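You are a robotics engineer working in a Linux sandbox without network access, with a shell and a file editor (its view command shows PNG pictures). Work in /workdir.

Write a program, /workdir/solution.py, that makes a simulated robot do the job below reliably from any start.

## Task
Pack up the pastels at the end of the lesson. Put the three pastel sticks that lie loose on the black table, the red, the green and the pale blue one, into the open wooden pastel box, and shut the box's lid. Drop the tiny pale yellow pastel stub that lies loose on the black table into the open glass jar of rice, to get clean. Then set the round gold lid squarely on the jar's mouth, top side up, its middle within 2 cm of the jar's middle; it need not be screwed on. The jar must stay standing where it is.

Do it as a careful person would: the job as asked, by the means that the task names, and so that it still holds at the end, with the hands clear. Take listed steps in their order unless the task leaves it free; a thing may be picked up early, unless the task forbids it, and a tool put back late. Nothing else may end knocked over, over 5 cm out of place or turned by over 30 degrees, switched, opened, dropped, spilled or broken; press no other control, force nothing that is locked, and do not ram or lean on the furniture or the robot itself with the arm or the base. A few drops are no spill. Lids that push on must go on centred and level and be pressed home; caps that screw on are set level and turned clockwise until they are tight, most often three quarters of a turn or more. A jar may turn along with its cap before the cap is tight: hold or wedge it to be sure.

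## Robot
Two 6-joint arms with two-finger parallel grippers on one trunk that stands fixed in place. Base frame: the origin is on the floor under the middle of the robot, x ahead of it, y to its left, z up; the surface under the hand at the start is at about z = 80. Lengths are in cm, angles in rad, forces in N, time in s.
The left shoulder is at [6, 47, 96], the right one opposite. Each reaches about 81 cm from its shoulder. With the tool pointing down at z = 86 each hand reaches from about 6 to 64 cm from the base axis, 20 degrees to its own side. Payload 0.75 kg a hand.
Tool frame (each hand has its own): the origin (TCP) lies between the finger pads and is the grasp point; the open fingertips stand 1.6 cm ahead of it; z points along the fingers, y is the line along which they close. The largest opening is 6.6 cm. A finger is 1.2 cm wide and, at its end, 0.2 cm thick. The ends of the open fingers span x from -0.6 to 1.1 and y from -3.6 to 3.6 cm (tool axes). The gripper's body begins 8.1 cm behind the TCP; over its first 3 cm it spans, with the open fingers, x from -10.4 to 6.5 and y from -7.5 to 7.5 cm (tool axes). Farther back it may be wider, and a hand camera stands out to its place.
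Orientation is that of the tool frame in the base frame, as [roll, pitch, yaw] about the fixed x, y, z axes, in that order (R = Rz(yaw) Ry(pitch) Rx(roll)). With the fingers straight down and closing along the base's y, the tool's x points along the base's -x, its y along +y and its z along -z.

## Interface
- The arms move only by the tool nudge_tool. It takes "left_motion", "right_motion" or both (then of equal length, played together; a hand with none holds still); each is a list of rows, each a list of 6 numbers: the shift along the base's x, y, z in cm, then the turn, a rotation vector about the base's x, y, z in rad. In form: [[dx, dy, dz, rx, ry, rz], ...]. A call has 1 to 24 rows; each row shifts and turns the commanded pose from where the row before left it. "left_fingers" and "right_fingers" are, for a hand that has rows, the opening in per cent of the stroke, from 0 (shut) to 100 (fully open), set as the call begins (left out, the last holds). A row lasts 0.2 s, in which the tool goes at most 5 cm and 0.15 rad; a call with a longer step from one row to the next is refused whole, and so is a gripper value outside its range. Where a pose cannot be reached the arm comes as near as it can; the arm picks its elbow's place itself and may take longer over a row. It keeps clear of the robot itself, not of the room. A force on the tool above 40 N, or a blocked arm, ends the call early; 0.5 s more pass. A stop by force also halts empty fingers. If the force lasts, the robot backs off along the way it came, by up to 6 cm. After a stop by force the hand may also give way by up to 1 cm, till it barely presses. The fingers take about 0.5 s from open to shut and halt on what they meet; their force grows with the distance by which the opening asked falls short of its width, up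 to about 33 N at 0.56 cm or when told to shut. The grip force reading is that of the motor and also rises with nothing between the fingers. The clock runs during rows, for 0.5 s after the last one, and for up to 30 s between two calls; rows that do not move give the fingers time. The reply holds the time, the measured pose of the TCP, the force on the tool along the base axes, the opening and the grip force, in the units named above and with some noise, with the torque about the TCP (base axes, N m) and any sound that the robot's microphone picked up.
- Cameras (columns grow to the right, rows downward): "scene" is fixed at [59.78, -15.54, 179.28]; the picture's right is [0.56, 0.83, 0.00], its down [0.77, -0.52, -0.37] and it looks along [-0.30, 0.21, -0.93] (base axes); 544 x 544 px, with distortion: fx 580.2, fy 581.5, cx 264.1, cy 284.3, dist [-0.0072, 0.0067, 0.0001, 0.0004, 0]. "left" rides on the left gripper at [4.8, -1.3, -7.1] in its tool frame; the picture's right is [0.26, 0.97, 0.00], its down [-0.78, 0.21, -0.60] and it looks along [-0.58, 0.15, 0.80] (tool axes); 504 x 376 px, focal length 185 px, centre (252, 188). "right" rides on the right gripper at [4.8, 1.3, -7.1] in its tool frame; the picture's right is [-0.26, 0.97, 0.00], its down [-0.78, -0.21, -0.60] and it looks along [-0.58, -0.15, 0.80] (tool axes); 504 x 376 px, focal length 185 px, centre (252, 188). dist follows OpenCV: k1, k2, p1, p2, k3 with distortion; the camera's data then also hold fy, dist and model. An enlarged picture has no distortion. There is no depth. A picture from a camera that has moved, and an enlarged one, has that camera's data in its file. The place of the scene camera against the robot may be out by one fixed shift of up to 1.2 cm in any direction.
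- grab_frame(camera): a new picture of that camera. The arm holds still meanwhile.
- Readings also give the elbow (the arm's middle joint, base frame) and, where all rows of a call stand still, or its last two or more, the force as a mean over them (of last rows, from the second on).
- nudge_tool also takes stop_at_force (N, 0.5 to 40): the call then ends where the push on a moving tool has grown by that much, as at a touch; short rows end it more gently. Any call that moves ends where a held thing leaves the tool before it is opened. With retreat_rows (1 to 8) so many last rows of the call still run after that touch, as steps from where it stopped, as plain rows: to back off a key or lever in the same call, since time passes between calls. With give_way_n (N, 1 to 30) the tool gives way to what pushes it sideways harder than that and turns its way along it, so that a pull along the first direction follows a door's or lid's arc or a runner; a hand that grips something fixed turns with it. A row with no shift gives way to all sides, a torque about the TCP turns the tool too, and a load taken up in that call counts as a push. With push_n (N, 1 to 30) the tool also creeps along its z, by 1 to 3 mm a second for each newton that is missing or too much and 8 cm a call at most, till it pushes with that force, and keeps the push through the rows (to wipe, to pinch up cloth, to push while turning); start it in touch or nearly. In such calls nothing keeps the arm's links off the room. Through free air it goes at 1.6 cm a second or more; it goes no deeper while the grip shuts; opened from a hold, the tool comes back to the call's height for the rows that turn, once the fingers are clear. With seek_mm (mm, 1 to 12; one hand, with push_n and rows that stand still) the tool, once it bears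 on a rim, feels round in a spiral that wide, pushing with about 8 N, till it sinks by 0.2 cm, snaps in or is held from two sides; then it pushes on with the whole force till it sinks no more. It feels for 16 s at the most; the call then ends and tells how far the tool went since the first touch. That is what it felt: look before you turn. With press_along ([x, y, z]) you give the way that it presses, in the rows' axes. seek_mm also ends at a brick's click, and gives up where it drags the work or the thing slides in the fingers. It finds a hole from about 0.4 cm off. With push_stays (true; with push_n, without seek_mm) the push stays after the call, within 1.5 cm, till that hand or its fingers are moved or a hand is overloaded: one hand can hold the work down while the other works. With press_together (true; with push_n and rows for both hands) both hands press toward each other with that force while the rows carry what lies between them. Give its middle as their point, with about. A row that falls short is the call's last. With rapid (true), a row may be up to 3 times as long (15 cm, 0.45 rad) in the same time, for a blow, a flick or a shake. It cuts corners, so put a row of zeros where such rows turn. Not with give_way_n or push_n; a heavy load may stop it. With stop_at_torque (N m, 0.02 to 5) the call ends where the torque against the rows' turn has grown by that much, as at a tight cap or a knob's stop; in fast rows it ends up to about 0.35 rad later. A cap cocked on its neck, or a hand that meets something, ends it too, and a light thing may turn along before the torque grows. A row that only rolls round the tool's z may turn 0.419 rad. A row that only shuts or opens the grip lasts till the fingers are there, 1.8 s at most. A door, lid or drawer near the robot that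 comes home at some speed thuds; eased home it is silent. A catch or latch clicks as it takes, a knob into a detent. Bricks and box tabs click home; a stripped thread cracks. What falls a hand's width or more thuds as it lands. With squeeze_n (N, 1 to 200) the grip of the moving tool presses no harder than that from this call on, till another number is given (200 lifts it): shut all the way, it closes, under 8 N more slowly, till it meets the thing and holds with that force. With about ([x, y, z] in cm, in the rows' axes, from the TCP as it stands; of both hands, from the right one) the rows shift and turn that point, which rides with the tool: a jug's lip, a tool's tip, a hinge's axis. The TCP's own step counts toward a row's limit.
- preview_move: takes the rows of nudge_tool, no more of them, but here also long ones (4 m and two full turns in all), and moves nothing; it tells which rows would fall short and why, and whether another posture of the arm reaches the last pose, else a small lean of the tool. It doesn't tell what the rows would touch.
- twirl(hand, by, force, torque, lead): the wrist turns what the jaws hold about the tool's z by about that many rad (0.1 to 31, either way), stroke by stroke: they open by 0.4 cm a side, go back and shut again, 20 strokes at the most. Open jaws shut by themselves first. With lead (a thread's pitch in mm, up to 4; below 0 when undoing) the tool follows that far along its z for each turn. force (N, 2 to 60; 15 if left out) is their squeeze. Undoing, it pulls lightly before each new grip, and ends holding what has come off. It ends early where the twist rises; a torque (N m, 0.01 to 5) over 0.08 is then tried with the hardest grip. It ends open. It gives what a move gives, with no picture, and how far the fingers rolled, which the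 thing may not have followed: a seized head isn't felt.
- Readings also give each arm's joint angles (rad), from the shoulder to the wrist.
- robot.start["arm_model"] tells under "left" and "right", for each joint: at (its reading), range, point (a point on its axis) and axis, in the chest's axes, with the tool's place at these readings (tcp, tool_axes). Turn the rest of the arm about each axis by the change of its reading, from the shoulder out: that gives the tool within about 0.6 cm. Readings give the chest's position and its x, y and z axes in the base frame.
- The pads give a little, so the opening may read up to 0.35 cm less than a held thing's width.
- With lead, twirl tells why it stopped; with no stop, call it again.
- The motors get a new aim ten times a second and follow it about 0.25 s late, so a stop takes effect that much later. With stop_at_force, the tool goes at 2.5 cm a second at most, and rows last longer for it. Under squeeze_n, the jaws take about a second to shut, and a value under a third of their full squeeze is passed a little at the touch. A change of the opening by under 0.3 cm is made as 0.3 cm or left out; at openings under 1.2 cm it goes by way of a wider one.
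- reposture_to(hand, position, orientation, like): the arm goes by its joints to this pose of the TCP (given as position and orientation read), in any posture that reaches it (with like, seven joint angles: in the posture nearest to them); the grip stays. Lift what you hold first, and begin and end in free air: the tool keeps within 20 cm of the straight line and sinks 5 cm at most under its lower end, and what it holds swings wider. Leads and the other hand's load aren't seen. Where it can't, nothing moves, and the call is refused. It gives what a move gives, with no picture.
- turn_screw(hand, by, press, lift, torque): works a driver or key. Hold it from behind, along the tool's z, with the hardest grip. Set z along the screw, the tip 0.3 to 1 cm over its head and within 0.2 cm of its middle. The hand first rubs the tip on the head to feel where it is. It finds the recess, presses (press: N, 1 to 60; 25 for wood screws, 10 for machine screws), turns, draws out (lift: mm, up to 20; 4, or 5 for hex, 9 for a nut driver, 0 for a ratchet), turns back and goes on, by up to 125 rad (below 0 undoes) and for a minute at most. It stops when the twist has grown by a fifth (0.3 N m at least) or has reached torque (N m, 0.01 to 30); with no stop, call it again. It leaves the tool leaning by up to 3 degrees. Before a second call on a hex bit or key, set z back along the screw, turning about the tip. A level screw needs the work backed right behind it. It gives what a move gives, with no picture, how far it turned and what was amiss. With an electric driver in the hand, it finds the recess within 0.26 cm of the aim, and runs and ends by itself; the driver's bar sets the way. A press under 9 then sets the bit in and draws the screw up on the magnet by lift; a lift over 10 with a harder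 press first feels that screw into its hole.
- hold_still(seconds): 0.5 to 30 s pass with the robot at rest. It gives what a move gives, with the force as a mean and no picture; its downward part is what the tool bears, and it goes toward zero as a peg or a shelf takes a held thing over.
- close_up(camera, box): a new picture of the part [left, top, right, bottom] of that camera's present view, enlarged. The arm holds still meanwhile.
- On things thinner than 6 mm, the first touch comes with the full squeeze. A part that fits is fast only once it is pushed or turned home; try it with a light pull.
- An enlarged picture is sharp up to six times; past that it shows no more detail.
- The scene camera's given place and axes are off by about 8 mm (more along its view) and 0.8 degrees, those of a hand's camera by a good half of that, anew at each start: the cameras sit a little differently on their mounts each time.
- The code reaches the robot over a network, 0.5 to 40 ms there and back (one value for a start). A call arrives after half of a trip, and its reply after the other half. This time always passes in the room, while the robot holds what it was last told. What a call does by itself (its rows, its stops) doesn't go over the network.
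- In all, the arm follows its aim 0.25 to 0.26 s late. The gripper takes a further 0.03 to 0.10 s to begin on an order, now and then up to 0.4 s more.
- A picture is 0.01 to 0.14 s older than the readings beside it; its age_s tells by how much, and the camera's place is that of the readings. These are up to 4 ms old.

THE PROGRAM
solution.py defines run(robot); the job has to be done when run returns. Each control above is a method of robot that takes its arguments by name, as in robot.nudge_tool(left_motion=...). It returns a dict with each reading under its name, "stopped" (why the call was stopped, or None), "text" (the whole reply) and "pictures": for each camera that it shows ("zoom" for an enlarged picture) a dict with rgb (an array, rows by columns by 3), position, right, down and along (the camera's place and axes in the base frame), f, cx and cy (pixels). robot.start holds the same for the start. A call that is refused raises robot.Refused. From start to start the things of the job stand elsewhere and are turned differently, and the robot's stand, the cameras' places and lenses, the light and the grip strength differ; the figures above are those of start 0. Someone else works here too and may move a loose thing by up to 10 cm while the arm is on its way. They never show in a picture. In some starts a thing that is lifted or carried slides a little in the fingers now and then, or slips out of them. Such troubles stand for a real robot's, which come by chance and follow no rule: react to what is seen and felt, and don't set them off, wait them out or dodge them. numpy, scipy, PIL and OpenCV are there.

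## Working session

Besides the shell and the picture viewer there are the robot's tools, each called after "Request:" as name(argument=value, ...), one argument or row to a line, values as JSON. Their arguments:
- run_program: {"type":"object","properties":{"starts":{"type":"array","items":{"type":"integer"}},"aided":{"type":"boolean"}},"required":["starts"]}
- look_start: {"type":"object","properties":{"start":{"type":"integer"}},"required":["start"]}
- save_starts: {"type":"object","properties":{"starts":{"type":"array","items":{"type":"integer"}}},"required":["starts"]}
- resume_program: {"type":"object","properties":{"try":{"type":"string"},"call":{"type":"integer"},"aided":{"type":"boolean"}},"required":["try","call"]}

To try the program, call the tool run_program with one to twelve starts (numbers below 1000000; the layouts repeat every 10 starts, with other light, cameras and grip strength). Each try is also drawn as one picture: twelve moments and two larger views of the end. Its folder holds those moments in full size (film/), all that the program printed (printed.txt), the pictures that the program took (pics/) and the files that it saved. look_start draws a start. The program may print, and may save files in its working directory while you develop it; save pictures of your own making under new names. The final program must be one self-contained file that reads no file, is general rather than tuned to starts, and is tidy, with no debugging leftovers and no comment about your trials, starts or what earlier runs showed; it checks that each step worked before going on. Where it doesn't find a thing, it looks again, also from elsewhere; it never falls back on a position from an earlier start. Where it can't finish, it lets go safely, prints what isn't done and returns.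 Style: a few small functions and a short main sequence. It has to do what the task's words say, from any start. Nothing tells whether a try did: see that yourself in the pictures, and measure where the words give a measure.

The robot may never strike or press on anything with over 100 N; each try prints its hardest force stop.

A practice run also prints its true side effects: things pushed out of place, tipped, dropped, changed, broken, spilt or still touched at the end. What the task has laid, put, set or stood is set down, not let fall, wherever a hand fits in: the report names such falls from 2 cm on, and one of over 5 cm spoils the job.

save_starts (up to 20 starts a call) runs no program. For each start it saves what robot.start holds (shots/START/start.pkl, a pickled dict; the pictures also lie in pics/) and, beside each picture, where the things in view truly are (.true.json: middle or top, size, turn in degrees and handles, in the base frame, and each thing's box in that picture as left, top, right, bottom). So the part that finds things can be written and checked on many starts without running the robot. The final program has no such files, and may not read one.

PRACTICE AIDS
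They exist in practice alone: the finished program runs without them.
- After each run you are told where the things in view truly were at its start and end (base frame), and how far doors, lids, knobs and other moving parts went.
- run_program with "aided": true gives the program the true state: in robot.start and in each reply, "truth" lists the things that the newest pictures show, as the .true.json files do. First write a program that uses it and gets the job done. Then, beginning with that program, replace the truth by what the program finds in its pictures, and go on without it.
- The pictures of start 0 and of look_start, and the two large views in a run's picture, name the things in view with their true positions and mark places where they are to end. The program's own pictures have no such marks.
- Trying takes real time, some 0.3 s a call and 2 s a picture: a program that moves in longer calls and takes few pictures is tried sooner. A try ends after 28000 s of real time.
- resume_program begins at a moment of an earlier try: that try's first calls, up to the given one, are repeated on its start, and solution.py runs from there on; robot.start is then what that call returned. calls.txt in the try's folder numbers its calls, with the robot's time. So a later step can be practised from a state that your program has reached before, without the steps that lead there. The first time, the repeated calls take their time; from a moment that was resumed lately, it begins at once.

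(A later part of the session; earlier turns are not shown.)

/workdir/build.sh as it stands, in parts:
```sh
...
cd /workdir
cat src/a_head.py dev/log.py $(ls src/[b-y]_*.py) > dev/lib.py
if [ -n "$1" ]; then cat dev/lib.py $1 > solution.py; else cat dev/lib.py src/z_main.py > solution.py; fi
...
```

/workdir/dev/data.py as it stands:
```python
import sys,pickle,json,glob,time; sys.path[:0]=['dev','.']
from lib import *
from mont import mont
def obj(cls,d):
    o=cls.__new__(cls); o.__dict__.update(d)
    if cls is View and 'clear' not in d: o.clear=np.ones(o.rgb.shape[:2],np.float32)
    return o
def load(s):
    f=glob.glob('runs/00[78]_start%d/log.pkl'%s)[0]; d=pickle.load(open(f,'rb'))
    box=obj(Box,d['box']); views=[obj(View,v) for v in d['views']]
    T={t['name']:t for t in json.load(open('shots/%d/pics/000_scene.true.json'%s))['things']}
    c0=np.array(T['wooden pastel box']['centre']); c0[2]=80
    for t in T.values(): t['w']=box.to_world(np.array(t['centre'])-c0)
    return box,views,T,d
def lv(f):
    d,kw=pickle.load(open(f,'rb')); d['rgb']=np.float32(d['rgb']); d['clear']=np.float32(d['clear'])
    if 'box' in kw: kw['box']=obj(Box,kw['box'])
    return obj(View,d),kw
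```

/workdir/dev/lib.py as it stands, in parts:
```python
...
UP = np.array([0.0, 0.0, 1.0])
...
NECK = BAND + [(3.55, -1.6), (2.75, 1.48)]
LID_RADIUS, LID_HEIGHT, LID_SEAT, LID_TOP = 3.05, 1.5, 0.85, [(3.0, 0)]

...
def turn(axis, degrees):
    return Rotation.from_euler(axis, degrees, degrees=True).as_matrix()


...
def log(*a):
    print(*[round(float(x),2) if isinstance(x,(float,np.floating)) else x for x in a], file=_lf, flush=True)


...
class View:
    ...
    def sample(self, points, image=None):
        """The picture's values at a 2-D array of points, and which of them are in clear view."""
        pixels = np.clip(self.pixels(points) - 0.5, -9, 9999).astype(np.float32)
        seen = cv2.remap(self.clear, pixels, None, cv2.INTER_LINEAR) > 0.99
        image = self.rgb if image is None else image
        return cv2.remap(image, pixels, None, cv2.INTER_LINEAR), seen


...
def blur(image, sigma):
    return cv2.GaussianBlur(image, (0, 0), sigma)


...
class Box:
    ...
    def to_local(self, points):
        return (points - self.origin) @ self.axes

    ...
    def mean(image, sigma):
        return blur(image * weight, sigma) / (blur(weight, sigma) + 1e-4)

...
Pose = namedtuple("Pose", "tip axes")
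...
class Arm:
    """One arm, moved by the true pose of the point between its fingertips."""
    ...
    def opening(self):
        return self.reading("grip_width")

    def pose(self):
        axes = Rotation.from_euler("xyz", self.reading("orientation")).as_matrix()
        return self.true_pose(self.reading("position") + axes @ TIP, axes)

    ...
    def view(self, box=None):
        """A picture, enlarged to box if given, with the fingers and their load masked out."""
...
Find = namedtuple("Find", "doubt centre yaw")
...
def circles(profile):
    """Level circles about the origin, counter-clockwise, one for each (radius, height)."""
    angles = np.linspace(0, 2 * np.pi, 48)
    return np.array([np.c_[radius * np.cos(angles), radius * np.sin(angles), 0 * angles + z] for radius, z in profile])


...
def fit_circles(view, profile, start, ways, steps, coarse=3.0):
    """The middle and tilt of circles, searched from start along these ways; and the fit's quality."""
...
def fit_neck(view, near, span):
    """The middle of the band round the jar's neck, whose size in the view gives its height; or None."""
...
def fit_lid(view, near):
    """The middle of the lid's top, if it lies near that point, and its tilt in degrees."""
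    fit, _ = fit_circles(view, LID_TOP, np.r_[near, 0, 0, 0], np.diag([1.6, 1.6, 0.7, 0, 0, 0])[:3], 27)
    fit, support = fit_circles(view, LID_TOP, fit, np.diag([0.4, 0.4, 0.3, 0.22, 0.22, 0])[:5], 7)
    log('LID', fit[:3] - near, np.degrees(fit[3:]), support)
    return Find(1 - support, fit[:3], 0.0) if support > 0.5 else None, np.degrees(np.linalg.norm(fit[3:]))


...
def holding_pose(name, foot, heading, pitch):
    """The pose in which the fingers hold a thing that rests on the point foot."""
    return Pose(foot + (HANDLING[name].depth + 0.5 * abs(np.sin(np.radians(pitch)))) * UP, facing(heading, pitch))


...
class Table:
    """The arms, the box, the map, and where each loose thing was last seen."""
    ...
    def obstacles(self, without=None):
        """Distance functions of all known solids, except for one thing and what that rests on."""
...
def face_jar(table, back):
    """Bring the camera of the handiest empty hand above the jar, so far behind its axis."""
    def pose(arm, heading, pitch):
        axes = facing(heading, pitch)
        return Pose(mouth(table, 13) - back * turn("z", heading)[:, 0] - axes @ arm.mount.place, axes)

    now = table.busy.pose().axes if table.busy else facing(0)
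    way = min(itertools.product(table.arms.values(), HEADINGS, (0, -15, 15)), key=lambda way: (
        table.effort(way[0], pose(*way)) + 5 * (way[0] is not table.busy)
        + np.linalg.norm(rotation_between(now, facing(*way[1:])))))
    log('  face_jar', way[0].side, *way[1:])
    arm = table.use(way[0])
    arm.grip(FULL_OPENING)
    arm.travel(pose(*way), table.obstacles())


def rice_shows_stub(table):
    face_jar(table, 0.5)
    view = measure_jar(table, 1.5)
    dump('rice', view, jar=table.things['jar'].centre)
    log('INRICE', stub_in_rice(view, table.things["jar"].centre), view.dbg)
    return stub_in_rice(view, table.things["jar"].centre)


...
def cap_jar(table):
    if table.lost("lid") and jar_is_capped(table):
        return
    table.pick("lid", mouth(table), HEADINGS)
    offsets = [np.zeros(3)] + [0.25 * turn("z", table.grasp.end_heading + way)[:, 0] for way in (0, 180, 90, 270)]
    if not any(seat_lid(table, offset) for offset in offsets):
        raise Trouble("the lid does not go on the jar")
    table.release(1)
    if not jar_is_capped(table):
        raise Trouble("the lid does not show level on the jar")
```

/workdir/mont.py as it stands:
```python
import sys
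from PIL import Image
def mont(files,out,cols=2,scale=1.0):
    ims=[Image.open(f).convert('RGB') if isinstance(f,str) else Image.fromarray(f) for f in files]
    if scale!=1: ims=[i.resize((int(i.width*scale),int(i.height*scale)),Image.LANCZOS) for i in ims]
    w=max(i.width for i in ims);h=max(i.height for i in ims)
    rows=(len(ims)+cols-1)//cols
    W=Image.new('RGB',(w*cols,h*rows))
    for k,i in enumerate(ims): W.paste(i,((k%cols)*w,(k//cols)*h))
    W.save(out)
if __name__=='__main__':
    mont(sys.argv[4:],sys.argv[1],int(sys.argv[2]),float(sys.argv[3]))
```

```bash
cd /workdir && for s in 886 447 1010; do echo == $s; awk '/plan lid/{f=1} f' runs/018_start$s/log.txt | awk '/INHAND/{g=1} g' | grep -vE "travel|arrived|seen jar" | cut -c1-150 | head -42; done
```

```text
== 886
INHAND [0.17 0.1  0.14] [-0.5   0.88 -0.  ] 0.76 to mouth [2.05 1.06 3.47] ('TRUE', array([1.9 , 1.1 , 3.35]), 1)
   move [ 46.48 -13.21  94.28] err [ 0.02 -0.04 -0.44] [-0.14  0.03 -0.03] [18.1, 13.6, 0.8]
   move [ 46.48 -13.21  93.88] err [-0.12 -0.1  -0.13] [-0.13  0.02 -0.03] [17.4, 14.0, 0.6]
   move [ 46.48 -13.21  93.88] err [-0.16 -0.07 -0.11] [-0.09  0.18 -0.  ] [-12.4, -10.3, -3.4]
   move [ 46.48 -13.21  93.88] err [0.02 0.08 0.2 ] [ 0.26 -0.22 -0.09] [-14.4, -12.4, -4.6]
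   move [ 46.48 -13.21  93.88] err [0.03 0.1  0.22] [ 0.32 -0.32 -0.09] [-9.0, -7.7, 0.4]
   move [ 46.48 -13.21  93.88] err [0.06 0.11 0.03] [ 0.1  -0.18  0.4 ] [-9.4, -7.0, -0.4]
   move [ 46.48 -13.21  93.88] err [-0.09 -0.02 -0.34] [-0.09  0.51 -0.01] [1.6, 2.2, 4.1]
   move [ 46.48 -13.21  93.43] err [-0.08 -0.19 -0.1 ] [-0.53  0.39 -0.02] [13.9, 11.4, 2.3]
   move [ 46.48 -13.21  93.43] err [-0.03 -0.04 -0.11] [ 0.    0.23 -0.03] [12.5, 10.2, -0.3]
   move [ 46.48 -13.21  93.43] err [ 0.03 -0.05 -0.13] [-0.1  -0.03 -0.03] [13.3, 10.3, 0.7]
   move [ 46.48 -13.21  93.43] err [ 0.05  0.03 -0.04] [ 0.05 -0.07 -0.  ] [1.9, 0.6, -6.2]
INHAND [0.17 0.1  0.12] [ 0.08 -0.14  0.  ] 0.73 to mouth [0.06 0.04 1.79] ('TRUE', array([0.  , 0.1 , 1.75]), 1)
   move [ 46.48 -13.21  92.9 ] err [0.01 0.04 0.24] [ 0.26 -0.22  0.03] [4.0, 2.8, 11.4]
   move [ 46.48 -13.21  92.64] err [0.06 0.05 0.38] [ 0.25 -0.42  0.11] [4.7, 2.9, 13.1]
   lower left 0.93 pressed 0.62
INHAND [0.15 0.08 0.18] [-0.29  0.51 -0.  ] 0.72 to mouth [0.05 0.05 1.46] ('TRUE', array([0.  , 0.1 , 1.45]), 1)
SEAT 0.93 0.81 0.59
   move [ 46.48 -13.21  95.08] err [-0.02 -0.04 -0.62] [-0.45  0.24 -0.08] [2.0, 0.5, -8.5]
   move [ 48.58 -12.    96.23] err [0.01 0.04 0.08] [0.2  0.05 0.06] [-13.3, -11.5, -2.7]
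   move [ 48.57 -12.03  95.05] err [-0.16 -0.07 -0.1 ] [-0.18  0.49  0.08] [1.6, 1.4, 5.7]
INHAND [0.15 0.09 0.21] [-0.91  1.57  0.  ] 0.73 to mouth [1.94 1.14 3.48] ('TRUE', array([1.8 , 1.1 , 3.25]), 2)
   move [ 46.73 -13.1   94.17] err [ 0.02  0.09 -0.38] [-0.43  0.39 -0.1 ] [17.6, 14.0, 1.4]
   move [ 46.73 -13.1   93.77] err [-0.06 -0.   -0.  ] [-0.17  0.06 -0.04] [16.4, 15.9, 1.3]
   move [ 46.73 -13.1   93.32] err [-0.07 -0.06 -0.07] [ 0.05 -0.08 -0.06] [3.8, 3.5, 4.4]
   move [ 46.73 -13.1   93.32] err [0.07 0.05 0.2 ] [ 0.29 -0.27 -0.02] [-15.5, -12.1, -4.1]
   move [ 46.73 -13.1   93.32] err [0.08 0.05 0.22] [ 0.29 -0.27 -0.02] [-8.2, -6.4, 0.8]
   move [ 46.73 -13.1   93.32] err [-0.09 -0.13 -0.28] [-0.05  0.33 -0.03] [1.1, 1.6, 3.6]
   move [ 46.73 -13.1   93.32] err [-0.05 -0.14 -0.23] [-0.32  0.57 -0.06] [-12.7, -10.9, -2.2]
   move [ 46.73 -13.1   93.32] err [-0.15 -0.11 -0.36] [-0.62  0.4  -0.1 ] [15.5, 12.5, 0.8]
INHAND [0.14 0.08 0.18] [-0.36  0.62 -0.  ] 0.71 to mouth [0.09 0.03 1.45] ('TRUE', array([0.  , 0.  , 1.35]), 1)
   move [ 46.73 -13.1   92.46] err [-0.   -0.07 -0.14] [-0.05 -0.14 -0.09] [-0.2, 0.0, 5.8]
   move [ 46.73 -13.1   91.97] err [ 0.17 -0.01  0.29] [ 0.34 -0.57 -0.06] [9.5, 8.2, 15.9]
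   move [ 46.73 -13.1   91.97] err [0.16 0.02 0.3 ] [ 0.19 -0.33  0.11] [-13.0, -12.2, 0.8]
   lower left 0.3 pressed 0.59
INHAND [0.1  0.06 0.17] [-0.79  1.35  0.  ] 0.74 to mouth [0.36 0.13 0.76] ('TRUE', array([0.1 , 0.1 , 0.65]), 1)
SEAT 0.3 0.11 1.56
   grip right 7.01 -> 6.61 0.0
   move [ 46.87 -13.04  97.26] err [-0.18  0.17 -0.59] [-0.34  0.47  0.21] [2.1, 0.7, -8.9]
  face_jar right 30 15
   grip right 6.6 -> 6.61 0.1
   move [ 46.58 -15.02  98.5 ] err [-0.12 -0.06  0.04] [-0.25  0.24 -0.14] [-0.4, -0.8, -8.8]
== 447
INHAND [ 0.09  0.05 -0.03] [-0.15  0.26  0.  ] 0.73 to mouth [2.05 1.12 3.09] ('TRUE', array([1.9 , 1.1 , 3.05]), 1)
   move [ 49.61 -17.23  94.63] err [ 0.04 -0.05  0.04] [-0.03  0.07 -0.18] [20.6, 12.8, 2.5]
   move [ 49.61 -17.23  94.23] err [-0.12 -0.07 -0.2 ] [-0.05 -0.03 -0.12] [6.9, 4.5, 6.2]
   move [ 49.61 -17.23  94.23] err [-0.09 -0.03 -0.01] [-0.16  0.04 -0.02] [-18.8, -13.1, -5.8]
   move [ 49.61 -17.23  93.78] err [-0.1  -0.06 -0.07] [-0.16  0.04 -0.02] [4.3, 3.7, 6.8]
   move [ 49.61 -17.23  93.78] err [-0.01  0.05 -0.15] [0.02 0.07 0.02] [-17.4, -12.9, -4.7]
   move [ 49.61 -17.23  93.78] err [ 0.    0.03 -0.09] [ 0.02  0.08 -0.09] [-0.4, -0.1, -6.9]
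INHAND [ 0.07  0.04 -0.09] [ 0.81 -1.43 -0.01] 0.71 to mouth [-0.01  0.02  1.7 ] ('TRUE', array([-0.1 ,  0.1 ,  1.75]), 1)
   move [ 49.61 -17.23  93.2 ] err [ 0.03 -0.03  0.1 ] [ 0.11 -0.2   0.  ] [10.1, 7.3, 10.9]
   move [ 49.61 -17.23  92.8 ] err [ 0.16 -0.02  0.29] [ 0.16 -0.51  0.08] [9.4, 6.1, 15.2]
   move [ 49.61 -17.23  92.59] err [ 0.15 -0.    0.47] [ 0.16 -0.51  0.08] [2.5, 0.4, 12.2]
   lower left 0.62 pressed 0.76
INHAND [0.03 0.02 0.14] [ 0.67 -1.18 -0.  ] 0.58 to mouth [ 0.09 -0.03  1.29] ('TRUE', array([-0.1 ,  0.  ,  1.35]), 4)
SEAT 0.62 0.64 1.35
   move [ 49.61 -17.23  95.43] err [-0.34 -0.03 -1.05] [-0.26  1.23  0.13] [-2.5, -0.8, -10.0]
   move [ 51.64 -16.06  96.41] err [ 0.07  0.03 -0.03] [-0.03 -0.02 -0.13] [-20.9, -14.6, -6.8]
   move [ 51.62 -16.03  95.22] err [-0.01 -0.07  0.07] [-0.01  0.05 -0.  ] [4.8, 3.8, 7.1]
INHAND [0.06 0.03 0.14] [ 1.03 -1.79 -0.  ] 0.6 to mouth [1.94 1.11 3.51] ('TRUE', array([1.9 , 1.1 , 3.45]), 4)
   move [ 49.85 -17.09  94.48] err [ 0.05  0.   -0.16] [-0.33 -0.12 -0.03] [20.6, 14.7, 2.4]
   move [ 49.85 -17.09  94.08] err [0.   0.05 0.23] [ 0.08 -0.04 -0.13] [18.1, 13.6, 1.9]
   move [ 49.85 -17.09  94.08] err [0.03 0.06 0.18] [ 0.11 -0.09 -0.13] [18.6, 13.4, 3.1]
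   move [ 49.85 -17.09  93.63] err [-0.08  0.03 -0.08] [ 0.06 -0.12  0.26] [5.0, 2.9, 6.6]
   move [ 49.85 -17.09  93.63] err [-0.05  0.06 -0.27] [0.05 0.34 0.15] [-17.1, -12.4, -4.3]
   move [ 49.85 -17.09  93.63] err [ 0.03 -0.05 -0.2 ] [ 0.05  0.35 -0.2 ] [6.3, 5.3, -4.0]
   move [ 49.85 -17.09  93.63] err [ 0.15 -0.18 -0.16] [-0.21 -0.2  -0.2 ] [20.3, 13.4, 1.4]
   move [ 49.85 -17.09  93.63] err [-0.   -0.08  0.05] [ 0.07 -0.25  0.25] [9.6, 6.7, -2.8]
   move [ 49.85 -17.09  93.63] err [-0.07 -0.03  0.14] [ 0.15 -0.06  0.17] [-11.9, -8.0, -1.4]
INHAND [0.13 0.08 0.12] [-0.34  0.58  0.  ] 0.55 to mouth [0.19 0.12 1.98] ('TRUE', array([0.1 , 0.2 , 2.05]), 4)
   move [ 49.85 -17.09  93.28] err [-0.09 -0.    0.09] [ 0.08  0.3  -0.37] [3.3, 2.2, 6.1]
   move [ 49.85 -17.09  92.87] err [-0.01  0.06  0.13] [-0.17 -0.05 -0.18] [4.8, 3.9, 9.9]
   move [ 49.85 -17.09  92.5 ] err [ 0.06  0.   -0.17] [-0.25 -0.37  0.34] [3.9, 4.3, 8.5]
   lower left 0.04 pressed 0
INHAND [0.19 0.11 0.3 ] [ 0.06 -0.11  0.  ] 0.71 to mouth [0.38 0.18 0.71] ('TRUE', array([0.1 , 0.1 , 0.65]), 1)
SEAT 0.04 0.06 0.13
   grip right 7.0 -> 6.6 0.1
   move [ 49.98 -17.02  97.33] err [-0.08 -0.14 -0.39] [-0.4   0.23 -0.04] [-1.7, -1.8, -9.0]
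  face_jar right 30 15
   grip right 6.6 -> 6.6 0.1
   move [ 49.01 -18.94  99.  ] err [-0.07  0.01 -0.01] [ 0.06 -0.13  0.09] [20.4, 13.7, 5.4]
LID [ 0.13 -0.06 -0.28] [1.82 1.03 0.  ] 0.76
   move [ 24. -42. 109.] err [-0.05 -0.03  0.03] [ 0.1  -0.45 -0.17] [-8.0, -0.7, -11.4]
== 1010
INHAND [0.04 0.03 0.12] [-0.59  1.03 -0.  ] 0.72 to mouth [2.68 1.55 3.93] ('TRUE', array([2.6 , 1.5 , 3.85]), 0)
   move [ 44.95 -18.87  94.18] err [-0.02  0.05 -0.38] [-0.15  0.03 -0.03] [18.8, 13.8, 2.3]
   move [ 44.95 -18.87  93.78] err [-0.1   0.01 -0.12] [-0.11  0.05 -0.15] [18.7, 15.3, 2.2]
   move [ 44.95 -18.87  93.33] err [-0.17 -0.03  0.08] [ 0.03 -0.02  0.48] [3.8, 3.0, 6.6]
   move [ 44.95 -18.87  93.33] err [-0.12 -0.06 -0.08] [-0.12  0.03  0.25] [-12.2, -8.9, -0.3]
   move [ 44.95 -18.87  93.33] err [ 0.07  0.04 -0.1 ] [-0.05 -0.06  0.02] [-17.1, -12.6, -3.8]
   move [ 44.95 -18.87  93.33] err [-0.01 -0.02 -0.16] [-0.07  0.2  -0.15] [15.8, 13.5, 2.1]
   move [ 44.95 -18.87  93.33] err [-0.07 -0.1  -0.24] [-0.15  0.35 -0.15] [17.3, 12.9, 1.0]
   move [ 44.95 -18.87  93.33] err [-0.06 -0.09 -0.09] [-0.04  0.15 -0.15] [2.2, 1.6, -6.8]
INHAND [0.03 0.02 0.06] [ 0.96 -1.68  0.01] 0.73 to mouth [-0.06 -0.09  1.7 ] ('TRUE', array([-0.1 , -0.1 ,  1.75]), 1)
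   move [ 44.95 -18.87  92.75] err [ 0.11 -0.02  0.39] [ 0.09 -0.31  0.13] [4.1, 2.1, 7.6]
   move [ 44.95 -18.87  92.63] err [ 0.01  0.04 -0.02] [-0.11  0.04  0.13] [3.6, 2.9, 7.0]
   move [ 44.95 -18.87  92.12] err [0.1  0.04 0.07] [-0.01 -0.37  0.12] [11.8, 7.8, 17.3]
   move [ 44.95 -18.87  91.98] err [0.1  0.03 0.2 ] [ 0.19 -0.25 -0.04] [11.1, 8.1, 16.9]
   move [ 44.95 -18.87  91.98] err [0.09 0.02 0.2 ] [ 0.19 -0.25 -0.04] [10.9, 8.0, 18.0]
   move [ 44.95 -18.87  91.98] err [0.09 0.02 0.19] [ 0.36 -0.55 -0.05] [14.8, 9.8, 20.7]
   lower left 0.19 pressed 0.59
INHAND [0.02 0.01 0.11] [-0.19  0.33 -0.  ] 0.75 to mouth [0.09 0.02 0.68] ('TRUE', array([0.  , 0.  , 0.65]), 0)
SEAT 0.19 0.03 0.37
   grip right 7.02 -> 6.6 0.1
   move [ 44.65 -18.98  96.27] err [-0.05  0.02 -0.31] [-0.3   0.3  -0.11] [-0.7, -1.0, -10.2]
  face_jar right 30 0
   grip right 6.6 -> 6.6 0.1
   move [ 42.06 -21.98  97.95] err [-0.07 -0.08 -0.07] [-0.02  0.09  0.15] [-9.5, -6.7, -2.5]
LID [ 0.02  0.05 -0.3 ] [1.03 1.13 0.  ] 0.76
   move [ 24. -42. 109.] err [ 0.02 -0.05  0.03] [-0.28 -0.27 -0.18] [10.6, 2.2, 7.8]
```

```bash
cd /workdir && cat > dev/t25.py <<'E'
from data import *
import lib
def run(runs, r):
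  out=[]
  for d in runs:
    fs=sorted(glob.glob(d+'/v*.pkl'))
    for i,f in enumerate(fs):
        if 'held' in f and 'jar' in fs[i-1]:
            vj,kj=lv(fs[i-1]); v,kw=lv(f)
            a=fit_neck(vj,kj['expected'][1],0.4).centre
            here=Pose(*kw['pose']); pitch=np.degrees(np.arcsin(-here.axes[2,0])); across=here.axes[:,1]
            top = here.tip + LID_HEIGHT * UP - holding_pose("lid", np.zeros(3), 0, pitch).tip
            ways = np.array([np.r_[0.9 * np.cross(across, UP), 0, 0, 0], np.r_[0.9 * UP, 0, 0, 0], np.r_[0, 0, 0, 0.3 * across]])
            fit, support = fit_circles(v, [(r,0)], np.r_[top, 0, 0, 0], ways, 23)
            t={x['name']:x for x in kw['truth'][0]}
            true=np.array(t['jar lid']['centre']) - t['rice jar']['centre'] - [0, 0, 6.4 - 0.75]
            B=np.array([np.cross(across,UP),across,UP])
            e=B@(fit[:3]-a-1.45*UP-true); out.append(e)
            print(d[5:],round(pitch),e,np.degrees(B@fit[3:])[1].round(1),t['jar lid']['tilt'],round(support,2))
  print(r,np.mean(out,0),np.std(out,0))
for r in (3.0,3.05): run(sorted(glob.glob(sys.argv[1])),r)
E
python3 dev/t25.py 'runs/018_start*'
```

```text
018_start1010 0 [ 0.07  0.03 -0.03] 1.2 0 0.72
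018_start331 0 [ 0.07 -0.04  0.03] -0.6 0 0.66
018_start447 15 [ 0.13 -0.02  0.1 ] 0.3 1 0.73
018_start447 15 [ 0.1  -0.04  0.05] -2.2 4 0.6
018_start668 14 [ 0.2  -0.09 -0.1 ] 1.2 1 0.66
018_start774 15 [0.04 0.11 0.05] -1.5 1 0.7
018_start886 14 [ 0.11 -0.08  0.03] 0.9 1 0.76
018_start886 14 [ 0.15 -0.02  0.12] 1.8 2 0.73
3.0 [ 0.11 -0.02  0.03] [0.05 0.06 0.07]
018_start1010 0 [ 0.17  0.03 -0.23] -0.2 0 0.75
018_start331 0 [ 0.2  -0.04 -0.17] -1.5 0 0.65
018_start447 15 [ 0.23 -0.02  0.01] 0.5 1 0.71
018_start447 15 [ 0.3  -0.04 -0.1 ] -1.7 4 0.54
018_start668 14 [ 0.33 -0.09 -0.2 ] 1.4 1 0.66
018_start774 15 [ 0.12  0.11 -0.02] -1.0 1 0.71
018_start886 14 [ 0.21 -0.08 -0.04] 1.2 1 0.75
018_start886 14 [ 0.24 -0.02  0.05] 2.1 2 0.73
3.05 [ 0.22 -0.02 -0.09] [0.06 0.06 0.1 ]
```

```bash
cd /workdir && python3 - <<'E'
def sub(path, old, new):
    s=open(path).read(); assert s.count(old)==1,(path,old,s.count(old)); open(path,'w').write(s.replace(old,new))
sub('src/a_head.py','[(3.0, 0)]','[(2.96, 0.12)]')
sub('src/g_find.py','''    log('LID', fit[:3] - near, np.degrees(fit[3:]), support)
    return Find(1 - support, fit[:3], 0.0) if support > 0.5 else None, np.degrees(np.linalg.norm(fit[3:]))
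''','''    level = blur(np.log(view.rgb.mean(2) + 10), 1)
    grain = view.sample(fit[:3] + circles([(r, 0) for r in np.arange(0.3, 2.5, 0.05)]), abs(level - blur(level, 4)))[0]
    log('LID', fit[:3] - near, np.degrees(fit[3:]), support, np.percentile(grain, 95))
    seen = support > 0.45 and np.percentile(grain, 95) < 0.12
    return Find(1 - support, fit[:3], 0.0) if seen else None, np.degrees(np.linalg.norm(fit[3:]))
''')
sub('src/g_find.py','"""The middle of the lid\'s top, if it lies near that point, and its tilt in degrees."""','"""The middle of the lid\'s smooth top near that point, or None; and its tilt in degrees."""')
sub('src/i_steps.py','HEADINGS, (0, -15, 15))','HEADINGS, (0, -15, -25))')
sub('src/i_steps.py','face_jar(table, 0.5)','face_jar(table, 1.2)')
sub('src/i_steps.py','[0.25 * turn("z", table.grasp','[0.15 * turn("z", table.grasp')
E
cat > dev/m5.py <<'E'

# practice harness: fakes mishaps
import random
_run = run
def run(robot):
    seed = int(abs(robot.start['left_position'][0] * 1000 + robot.start['pictures']['scene']['position'][0] * 100))
    rnd = random.Random(seed)
    plan = {n: rnd.choice(MODES[n]) for n in MODES}
    log('FAKE plan', plan); print('fake', plan)
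    state = {'name': None, 'rows': 0}
    pick0, send0, stock0 = Table.pick, Arm.send, Table.take_stock
    def pick(self, name, foot, ends):
        mode = plan.get(name)
        if mode == 'move' and self.things[name]:
            plan[name] = None
            for _ in range(50):
                a, d = rnd.uniform(0, 6.28), rnd.uniform(2, 10)
                c = self.things[name].centre + [d * np.cos(a), d * np.sin(a), 0]
                if min(o(c[None])[0] for o in self.obstacles(name)) > 4.5 and self.box.to_local(c)[0] > -17: break
            log('FAKE move', name, c - self.things[name].centre)
            self.things[name] = self.things[name]._replace(centre=c, yaw=self.things[name].yaw + (0 if name == 'lid' else rnd.uniform(-40, 40)))
        if mode == 'hide':
            plan[name] = None; self.things[name] = None
        g = pick0(self, name, foot, ends)
        state.update(name=name, foot=foot, table=self)
        if plan.get(name) == 'drop': state['at'] = rnd.choice([rnd.uniform(0.15, 0.6), rnd.uniform(0.6, 1.0)])
        return g
    def send(self, rows, **options):
        name = state['name']
        if name and plan.get(name) in ('drop', 'late') and self.load and not options:
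            d = np.linalg.norm((self.pose().tip - state['foot'])[:2])
            if plan[name] == 'drop' and len(rows) > 6:
                plan[name] = None
                send0(self, rows[:max(1, int(len(rows) * state['at']))])
            elif plan[name] == 'late' and d < 0.6 and self.pose().tip[2] - state['foot'][2] < 4.5:
                plan[name] = None
            else:
                return send0(self, rows, **options)
            log('FAKE drop', name, state['table'].box.to_local(self.pose().tip))
            w = self.opening()
            send0(self, [[0] * 6] * 3, **{f'{self.side}_fingers': min(100, 100 * (w + 0.8) / 6.6)})
            send0(self, [[0] * 6] * 2, **{f'{self.side}_fingers': 0})
            return 'the held thing left the tool'
        return send0(self, rows, **options)
    Table.pick, Arm.send = pick, send
    _run(robot)
MODES = {'red stick': ['drop', 'late', 'move', 'hide'], 'green stick': ['drop', 'drop', 'late', 'move'], 'blue stick': ['drop', 'late', 'move', 'drop'],
         'stub': ['drop', 'late', 'move', 'hide'], 'lid': ['move', 'late', 'hide', 'move']}
E
cat > buildf.sh <<'E'
#!/bin/bash
cd /workdir; ./build.sh >/dev/null; cat dev/lib.py src/z_main.py $1 > solution.py; python3 -c "import ast;ast.parse(open('solution.py').read())" && wc -l solution.py
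E
chmod +x buildf.sh; ./buildf.sh dev/m5.py
```

```text
1460 solution.py
```

Request:
run_program(
  starts=[40,41,42,43,44,45],
  aided=true,
)

```text
start 40: the program ran to its end; ended at 432 s after 353 calls; force stops 0; side effects: none; picture: runs/019_start40/film.png
truly, at the start (base frame, cm): scarlet pastel middle [36.9, 20.1, 80.6], turned 109.0 degrees; wooden pastel box middle [40.0, 2.0, 81.1], turned -90.0 degrees; leaf green pastel middle [41.2, 33.3, 80.6], turned 87.0 degrees; sky blue pastel middle [28.1, 11.0, 80.7], turned 174.0 degrees; pastel box lid middle [51.9, 2.0, 90.5], turned to 104.0 degrees (shut 0.0, open 104.0); butter pastel stub middle [34.0, -20.4, 80.7], turned -31.0 degrees; rice jar middle [42.6, -19.3, 86.4], turned -21.0 degrees; jar lid middle [40.0, -31.0, 80.7], turned -90.0 degrees; lemon pastel middle [35.7, 9.4, 81.5], turned 3.0 degrees; white pastel middle [36.0, 12.9, 81.5], turned -1.0 degrees; rose pastel middle [35.8, -8.9, 81.4], turned 1.0 degrees; gold pastel middle [36.3, 5.5, 81.4], turned 2.0 degrees; ochre pastel middle [36.0, 2.1, 81.5], turned -1.0 degrees; crimson pastel middle [36.0, -5.2, 81.4], turned 0.0 degrees; ash grey pastel middle [44.1, -8.9, 81.4], turned 2.0 degrees; cobalt pastel middle [43.8, 9.2, 81.4], turned 2.0 degrees
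truly, at the end (base frame, cm): wooden pastel box middle [40.0, 1.9, 81.1], turned -90.0 degrees; pastel box lid middle [39.9, 1.9, 83.3], turned to -0.0 degrees (shut 0.0, open 104.0); butter pastel stub middle [42.5, -19.4, 83.1], turned -67.0 degrees; rice jar middle [42.6, -19.3, 86.4], turned -21.0 degrees; jar lid middle [42.6, -19.3, 92.7], turned -90.0 degrees; cream pastel middle [53.8, -47.4, 80.7], turned -52.0 degrees
truly, parts that move: pastel box lid turns from 0 (shut) to 104 (open) degrees: 104 at the start, -0 to 104 on the way, -0 at the end; fixative pump slides from 0 (shut) to 6 (open) mm: -0 at the start, -0 to -0 on the way, -0 at the end
fake {'red stick': 'drop', 'green stick': 'drop', 'blue stick': 'late', 'stub': 'hide', 'lid': 'move'}
Trouble: the left arm was stopped: the held thing left the tool
Trouble: the left arm was stopped: the held thing left the tool
Trouble: the left arm was stopped: the held thing left the tool
Trouble: the lid is not where it was seen
Trouble: the lid does not show level on the jar
All done.

start 41: the program ran to its end; ended at 340 s after 293 calls; force stops 0; side effects: none; picture: runs/019_start41/film.png
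truly, at the start (base frame, cm): scarlet pastel middle [31.6, 21.7, 80.6], turned -32.0 degrees; wooden pastel box middle [40.0, 2.0, 81.1], turned -90.0 degrees; leaf green pastel middle [47.4, 26.6, 80.6], turned 82.0 degrees; sky blue pastel middle [29.1, 7.9, 80.7], turned 96.0 degrees; pastel box lid middle [51.9, 2.0, 90.5], turned to 104.0 degrees (shut 0.0, open 104.0); butter pastel stub middle [35.7, -24.7, 80.7], turned -166.0 degrees; rice jar middle [38.7, -18.4, 86.4], turned -8.0 degrees; jar lid middle [40.0, -31.0, 80.7], turned -90.0 degrees; lemon pastel middle [35.7, 9.4, 81.5], turned 3.0 degrees; white pastel middle [36.0, 12.9, 81.5], turned -1.0 degrees; rose pastel middle [35.8, -8.9, 81.4], turned 1.0 degrees; gold pastel middle [36.3, 5.5, 81.4], turned 2.0 degrees; ochre pastel middle [36.0, 2.1, 81.5], turned -1.0 degrees; crimson pastel middle [36.0, -5.2, 81.4], turned 0.0 degrees; cobalt pastel middle [43.8, 9.2, 81.4], turned 2.0 degrees; turquoise pastel middle [44.1, 5.6, 81.4], turned -2.0 degrees
truly, at the end (base frame, cm): scarlet pastel middle [36.0, -1.6, 81.4], turned 179.0 degrees; wooden pastel box middle [39.9, 2.0, 81.1], turned -90.0 degrees; leaf green pastel middle [43.8, 2.0, 81.4], turned -180.0 degrees; sky blue pastel middle [36.7, 10.7, 82.3], turned 64.0 degrees; pastel box lid middle [51.8, 2.0, 90.5], turned to 104.0 degrees (shut 0.0, open 104.0); butter pastel stub middle [38.2, -17.9, 83.1], turned 95.0 degrees; rice jar middle [38.7, -18.5, 86.4], turned -8.0 degrees; jar lid middle [38.7, -18.5, 92.7], turned -104.0 degrees; white pastel middle [36.0, 13.1, 81.5], turned 0.0 degrees; cream pastel middle [53.8, -47.4, 80.7], turned -52.0 degrees; lemon pastel middle [35.7, 9.5, 81.5], turned 3.0 degrees
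truly, parts that move: pastel box lid turns from 0 (shut) to 104 (open) degrees: 104 at the start, 104 to 104 on the way, 104 at the end
fake {'red stick': 'hide', 'green stick': 'move', 'blue stick': 'drop', 'stub': 'late', 'lid': 'move'}
Trouble: the left arm was stopped: the held thing left the tool
Trouble: no hand can get at the blue stick
Trouble: no hand can get at the blue stick
Trouble: no hand can get at the blue stick
Trouble: the right arm was stopped: the held thing left the tool
Trouble: the lid is not where it was seen
Not done: blue stick in the box, box shut

start 42: the program ran to its end; ended at 411 s after 324 calls; force stops 0; side effects: none; picture: runs/019_start42/film.png
truly, at the start (base frame, cm): scarlet pastel middle [38.9, 37.1, 80.6], turned 19.0 degrees; wooden pastel box middle [45.0, 12.0, 81.1], turned -90.0 degrees; leaf green pastel middle [48.6, 41.0, 80.6], turned -49.0 degrees; sky blue pastel middle [31.4, 23.0, 80.7], turned 89.0 degrees; pastel box lid middle [56.9, 12.0, 90.5], turned to 104.0 degrees (shut 0.0, open 104.0); butter pastel stub middle [50.8, -15.1, 80.7], turned -82.0 degrees; rice jar middle [43.1, -7.7, 86.4], turned -90.0 degrees; jar lid middle [45.0, -21.0, 80.7], turned -90.0 degrees; lemon pastel middle [40.7, 19.4, 81.5], turned 3.0 degrees; white pastel middle [41.0, 22.9, 81.5], turned -1.0 degrees; gold pastel middle [41.3, 15.5, 81.4], turned 2.0 degrees; ochre pastel middle [41.1, 12.1, 81.5], turned -1.0 degrees; rose pastel middle [40.8, 1.1, 81.4], turned 1.0 degrees; crimson pastel middle [41.0, 4.8, 81.4], turned 0.0 degrees; cobalt pastel middle [48.8, 19.2, 81.4], turned 2.0 degrees; turquoise pastel middle [49.1, 15.6, 81.4], turned -2.0 degrees
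truly, at the end (base frame, cm): wooden pastel box middle [44.9, 12.3, 81.1], turned -90.0 degrees; pastel box lid middle [44.8, 12.3, 83.3], turned to -0.0 degrees (shut 0.0, open 104.0); butter pastel stub middle [43.0, -8.1, 83.0], turned -122.0 degrees; rice jar middle [43.0, -7.8, 86.4], turned -90.0 degrees; jar lid middle [43.0, -7.8, 92.7], turned -75.0 degrees
truly, parts that move: pastel box lid turns from 0 (shut) to 104 (open) degrees: 104 at the start, -0 to 104 on the way, -0 at the end; fixative pump slides from 0 (shut) to 6 (open) mm: -0 at the start, -0 to -0 on the way, -0 at the end
fake {'red stick': 'hide', 'green stick': 'drop', 'blue stick': 'late', 'stub': 'hide', 'lid': 'move'}
Trouble: the left arm was stopped: the held thing left the tool
Trouble: the left arm was stopped: the held thing left the tool
Trouble: the lid does not show level on the jar
All done.

start 43: the program ran to its end; ended at 481 s after 406 calls; force stops 0; side effects: none; picture: runs/019_start43/film.png
truly, at the start (base frame, cm): scarlet pastel middle [36.3, 29.7, 80.6], turned -8.0 degrees; wooden pastel box middle [40.0, 12.0, 81.1], turned -90.0 degrees; leaf green pastel middle [38.1, 41.7, 80.6], turned -157.0 degrees; sky blue pastel middle [26.8, 13.7, 80.7], turned 53.0 degrees; pastel box lid middle [51.9, 12.0, 90.5], turned to 104.0 degrees (shut 0.0, open 104.0); butter pastel stub middle [27.3, -28.2, 80.7], turned -123.0 degrees; rice jar middle [33.2, -7.2, 86.4], turned -100.0 degrees; jar lid middle [40.0, -21.0, 80.7], turned -90.0 degrees; lemon pastel middle [35.7, 19.4, 81.5], turned 3.0 degrees; gold pastel middle [36.3, 15.5, 81.4], turned 2.0 degrees; white pastel middle [36.0, 22.9, 81.5], turned -1.0 degrees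; rose pastel middle [35.8, 1.1, 81.4], turned 1.0 degrees; ochre pastel middle [36.1, 12.1, 81.5], turned -1.0 degrees; crimson pastel middle [36.0, 4.8, 81.4], turned 0.0 degrees; cobalt pastel middle [43.8, 19.2, 81.4], turned 2.0 degrees; turquoise pastel middle [44.1, 15.6, 81.4], turned -2.0 degrees
truly, at the end (base frame, cm): scarlet pastel middle [36.1, 8.8, 81.4], turned -2.0 degrees; wooden pastel box middle [40.3, 12.4, 81.1], turned -91.0 degrees; leaf green pastel middle [43.8, 12.5, 81.4], turned -1.0 degrees; sky blue pastel middle [33.7, 20.4, 81.9], turned 77.0 degrees; pastel box lid middle [52.2, 12.1, 90.5], turned to 104.0 degrees (shut 0.0, open 104.0); butter pastel stub middle [33.4, -7.0, 83.1], turned -136.0 degrees; rice jar middle [33.2, -7.2, 86.4], turned -100.0 degrees; jar lid middle [33.2, -7.2, 92.7], turned -61.0 degrees; white pastel middle [36.5, 23.3, 81.5], turned -3.0 degrees; lemon pastel middle [36.4, 19.6, 81.5], turned 6.0 degrees; gold pastel middle [36.6, 15.6, 81.5], turned 0.0 degrees; cobalt pastel middle [44.2, 19.5, 81.4], turned 1.0 degrees; ochre pastel middle [36.3, 12.5, 81.5], turned -2.0 degrees; cream pastel middle [53.8, -37.4, 80.7], turned -52.0 degrees; turquoise pastel middle [44.4, 15.8, 81.4], turned -2.0 degrees
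truly, parts that move: pastel box lid turns from 0 (shut) to 104 (open) degrees: 104 at the start, 104 to 104 on the way, 104 at the end; fixative pump slides from 0 (shut) to 6 (open) mm: -0 at the start, -0 to -0 on the way, -0 at the end
fake {'red stick': 'move', 'green stick': 'drop', 'blue stick': 'drop', 'stub': 'drop', 'lid': 'move'}
Trouble: the left arm was stopped: the held thing left the tool
Trouble: the left arm was stopped: the held thing left the tool
Trouble: the left arm was stopped: it holds nothing
Trouble: the blue stick is not to be seen
Trouble: the blue stick is not to be seen
Trouble: the right arm was stopped: the held thing left the tool
Not done: blue stick in the box, box shut

start 44: the program ran to its end; ended at 447 s after 352 calls; force stops 0; side effects: none; picture: runs/019_start44/film.png
truly, at the start (base frame, cm): scarlet pastel middle [41.3, 23.9, 80.6], turned -30.0 degrees; wooden pastel box middle [40.0, -3.0, 81.1], turned -90.0 degrees; leaf green pastel middle [47.9, 18.7, 80.6], turned 6.0 degrees; sky blue pastel middle [24.6, 11.5, 80.7], turned -34.0 degrees; pastel box lid middle [51.9, -3.0, 90.5], turned to 104.0 degrees (shut 0.0, open 104.0); butter pastel stub middle [30.3, -34.1, 80.7], turned -72.0 degrees; rice jar middle [41.9, -25.3, 86.4], turned 162.0 degrees; jar lid middle [40.0, -36.0, 80.7], turned -90.0 degrees; rose pastel middle [35.8, -13.9, 81.4], turned 1.0 degrees; white pastel middle [36.0, 7.9, 81.5], turned -1.0 degrees; lemon pastel middle [35.7, 4.4, 81.5], turned 3.0 degrees; crimson pastel middle [36.0, -10.2, 81.4], turned 0.0 degrees; gold pastel middle [36.3, 0.5, 81.4], turned 2.0 degrees; ochre pastel middle [36.0, -2.9, 81.5], turned -1.0 degrees; ash grey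 pastel middle [44.1, -13.9, 81.4], turned 2.0 degrees; umber pastel middle [44.1, -10.4, 81.5], turned 3.0 degrees
truly, at the end (base frame, cm): wooden pastel box middle [40.5, -4.4, 81.1], turned -91.0 degrees; pastel box lid middle [40.4, -4.4, 83.3], turned to -0.0 degrees (shut 0.0, open 104.0); butter pastel stub middle [41.6, -25.6, 83.1], turned -149.0 degrees; rice jar middle [41.7, -25.4, 86.4], turned 161.0 degrees; jar lid middle [41.7, -25.4, 92.7], turned 162.0 degrees; graphite stick middle [52.1, -29.1, 80.3], turned 122.0 degrees; cream pastel middle [53.8, -52.4, 80.7], turned -52.0 degrees
truly, parts that move: pastel box lid turns from 0 (shut) to 104 (open) degrees: 104 at the start, -0 to 104 on the way, -0 at the end; fixative pump slides from 0 (shut) to 6 (open) mm: -0 at the start, -0 to -0 on the way, -0 at the end
fake {'red stick': 'move', 'green stick': 'late', 'blue stick': 'drop', 'stub': 'late', 'lid': 'move'}
Trouble: the red stick is not where it was seen
Trouble: the left arm was stopped: the held thing left the tool
Trouble: the left arm was stopped: the held thing left the tool
Trouble: the left arm was stopped: it holds nothing
Trouble: the right arm was stopped: the held thing left the tool
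All done.

start 45: the program ran to its end; ended at 323 s after 257 calls; force stops 0; side effects: none; picture: runs/019_start45/film.png
truly, at the start (base frame, cm): scarlet pastel middle [31.4, 26.1, 80.6], turned 164.0 degrees; wooden pastel box middle [40.0, 7.0, 81.1], turned -90.0 degrees; leaf green pastel middle [42.2, 38.2, 80.6], turned -51.0 degrees; sky blue pastel middle [24.3, 19.3, 80.7], turned -63.0 degrees; pastel box lid middle [51.9, 7.0, 90.5], turned to 104.0 degrees (shut 0.0, open 104.0); butter pastel stub middle [37.0, -10.6, 80.7], turned -66.0 degrees; rice jar middle [40.2, -17.6, 86.4], turned 82.0 degrees; jar lid middle [40.0, -26.0, 80.7], turned -90.0 degrees; white pastel middle [36.0, 17.9, 81.5], turned -1.0 degrees; lemon pastel middle [35.7, 14.4, 81.5], turned 3.0 degrees; gold pastel middle [36.3, 10.5, 81.4], turned 2.0 degrees; ochre pastel middle [36.1, 7.1, 81.5], turned -1.0 degrees; rose pastel middle [35.8, -3.9, 81.4], turned 1.0 degrees; crimson pastel middle [36.0, -0.2, 81.4], turned 0.0 degrees; cobalt pastel middle [43.8, 14.2, 81.4], turned 2.0 degrees; turquoise pastel middle [44.1, 10.6, 81.4], turned -2.0 degrees
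truly, at the end (base frame, cm): wooden pastel box middle [40.1, 7.0, 81.1], turned -90.0 degrees; pastel box lid middle [40.0, 7.0, 83.3], turned to -0.0 degrees (shut 0.0, open 104.0); butter pastel stub middle [40.3, -17.5, 83.2], turned -82.0 degrees; rice jar middle [40.2, -17.6, 86.4], turned 82.0 degrees; jar lid middle [40.2, -17.6, 92.7], turned -151.0 degrees; cream pastel middle [53.8, -42.4, 80.7], turned -52.0 degrees
truly, parts that move: pastel box lid turns from 0 (shut) to 104 (open) degrees: 104 at the start, -0 to 104 on the way, -0 at the end; fixative pump slides from 0 (shut) to 6 (open) mm: -0 at the start, -0 to -0 on the way, -0 at the end
fake {'red stick': 'move', 'green stick': 'late', 'blue stick': 'move', 'stub': 'move', 'lid': 'late'}
Trouble: the left arm was stopped: the held thing left the tool
Trouble: the blue stick is not where it was seen
Trouble: the right arm was stopped: the held thing left the tool
All done.
```

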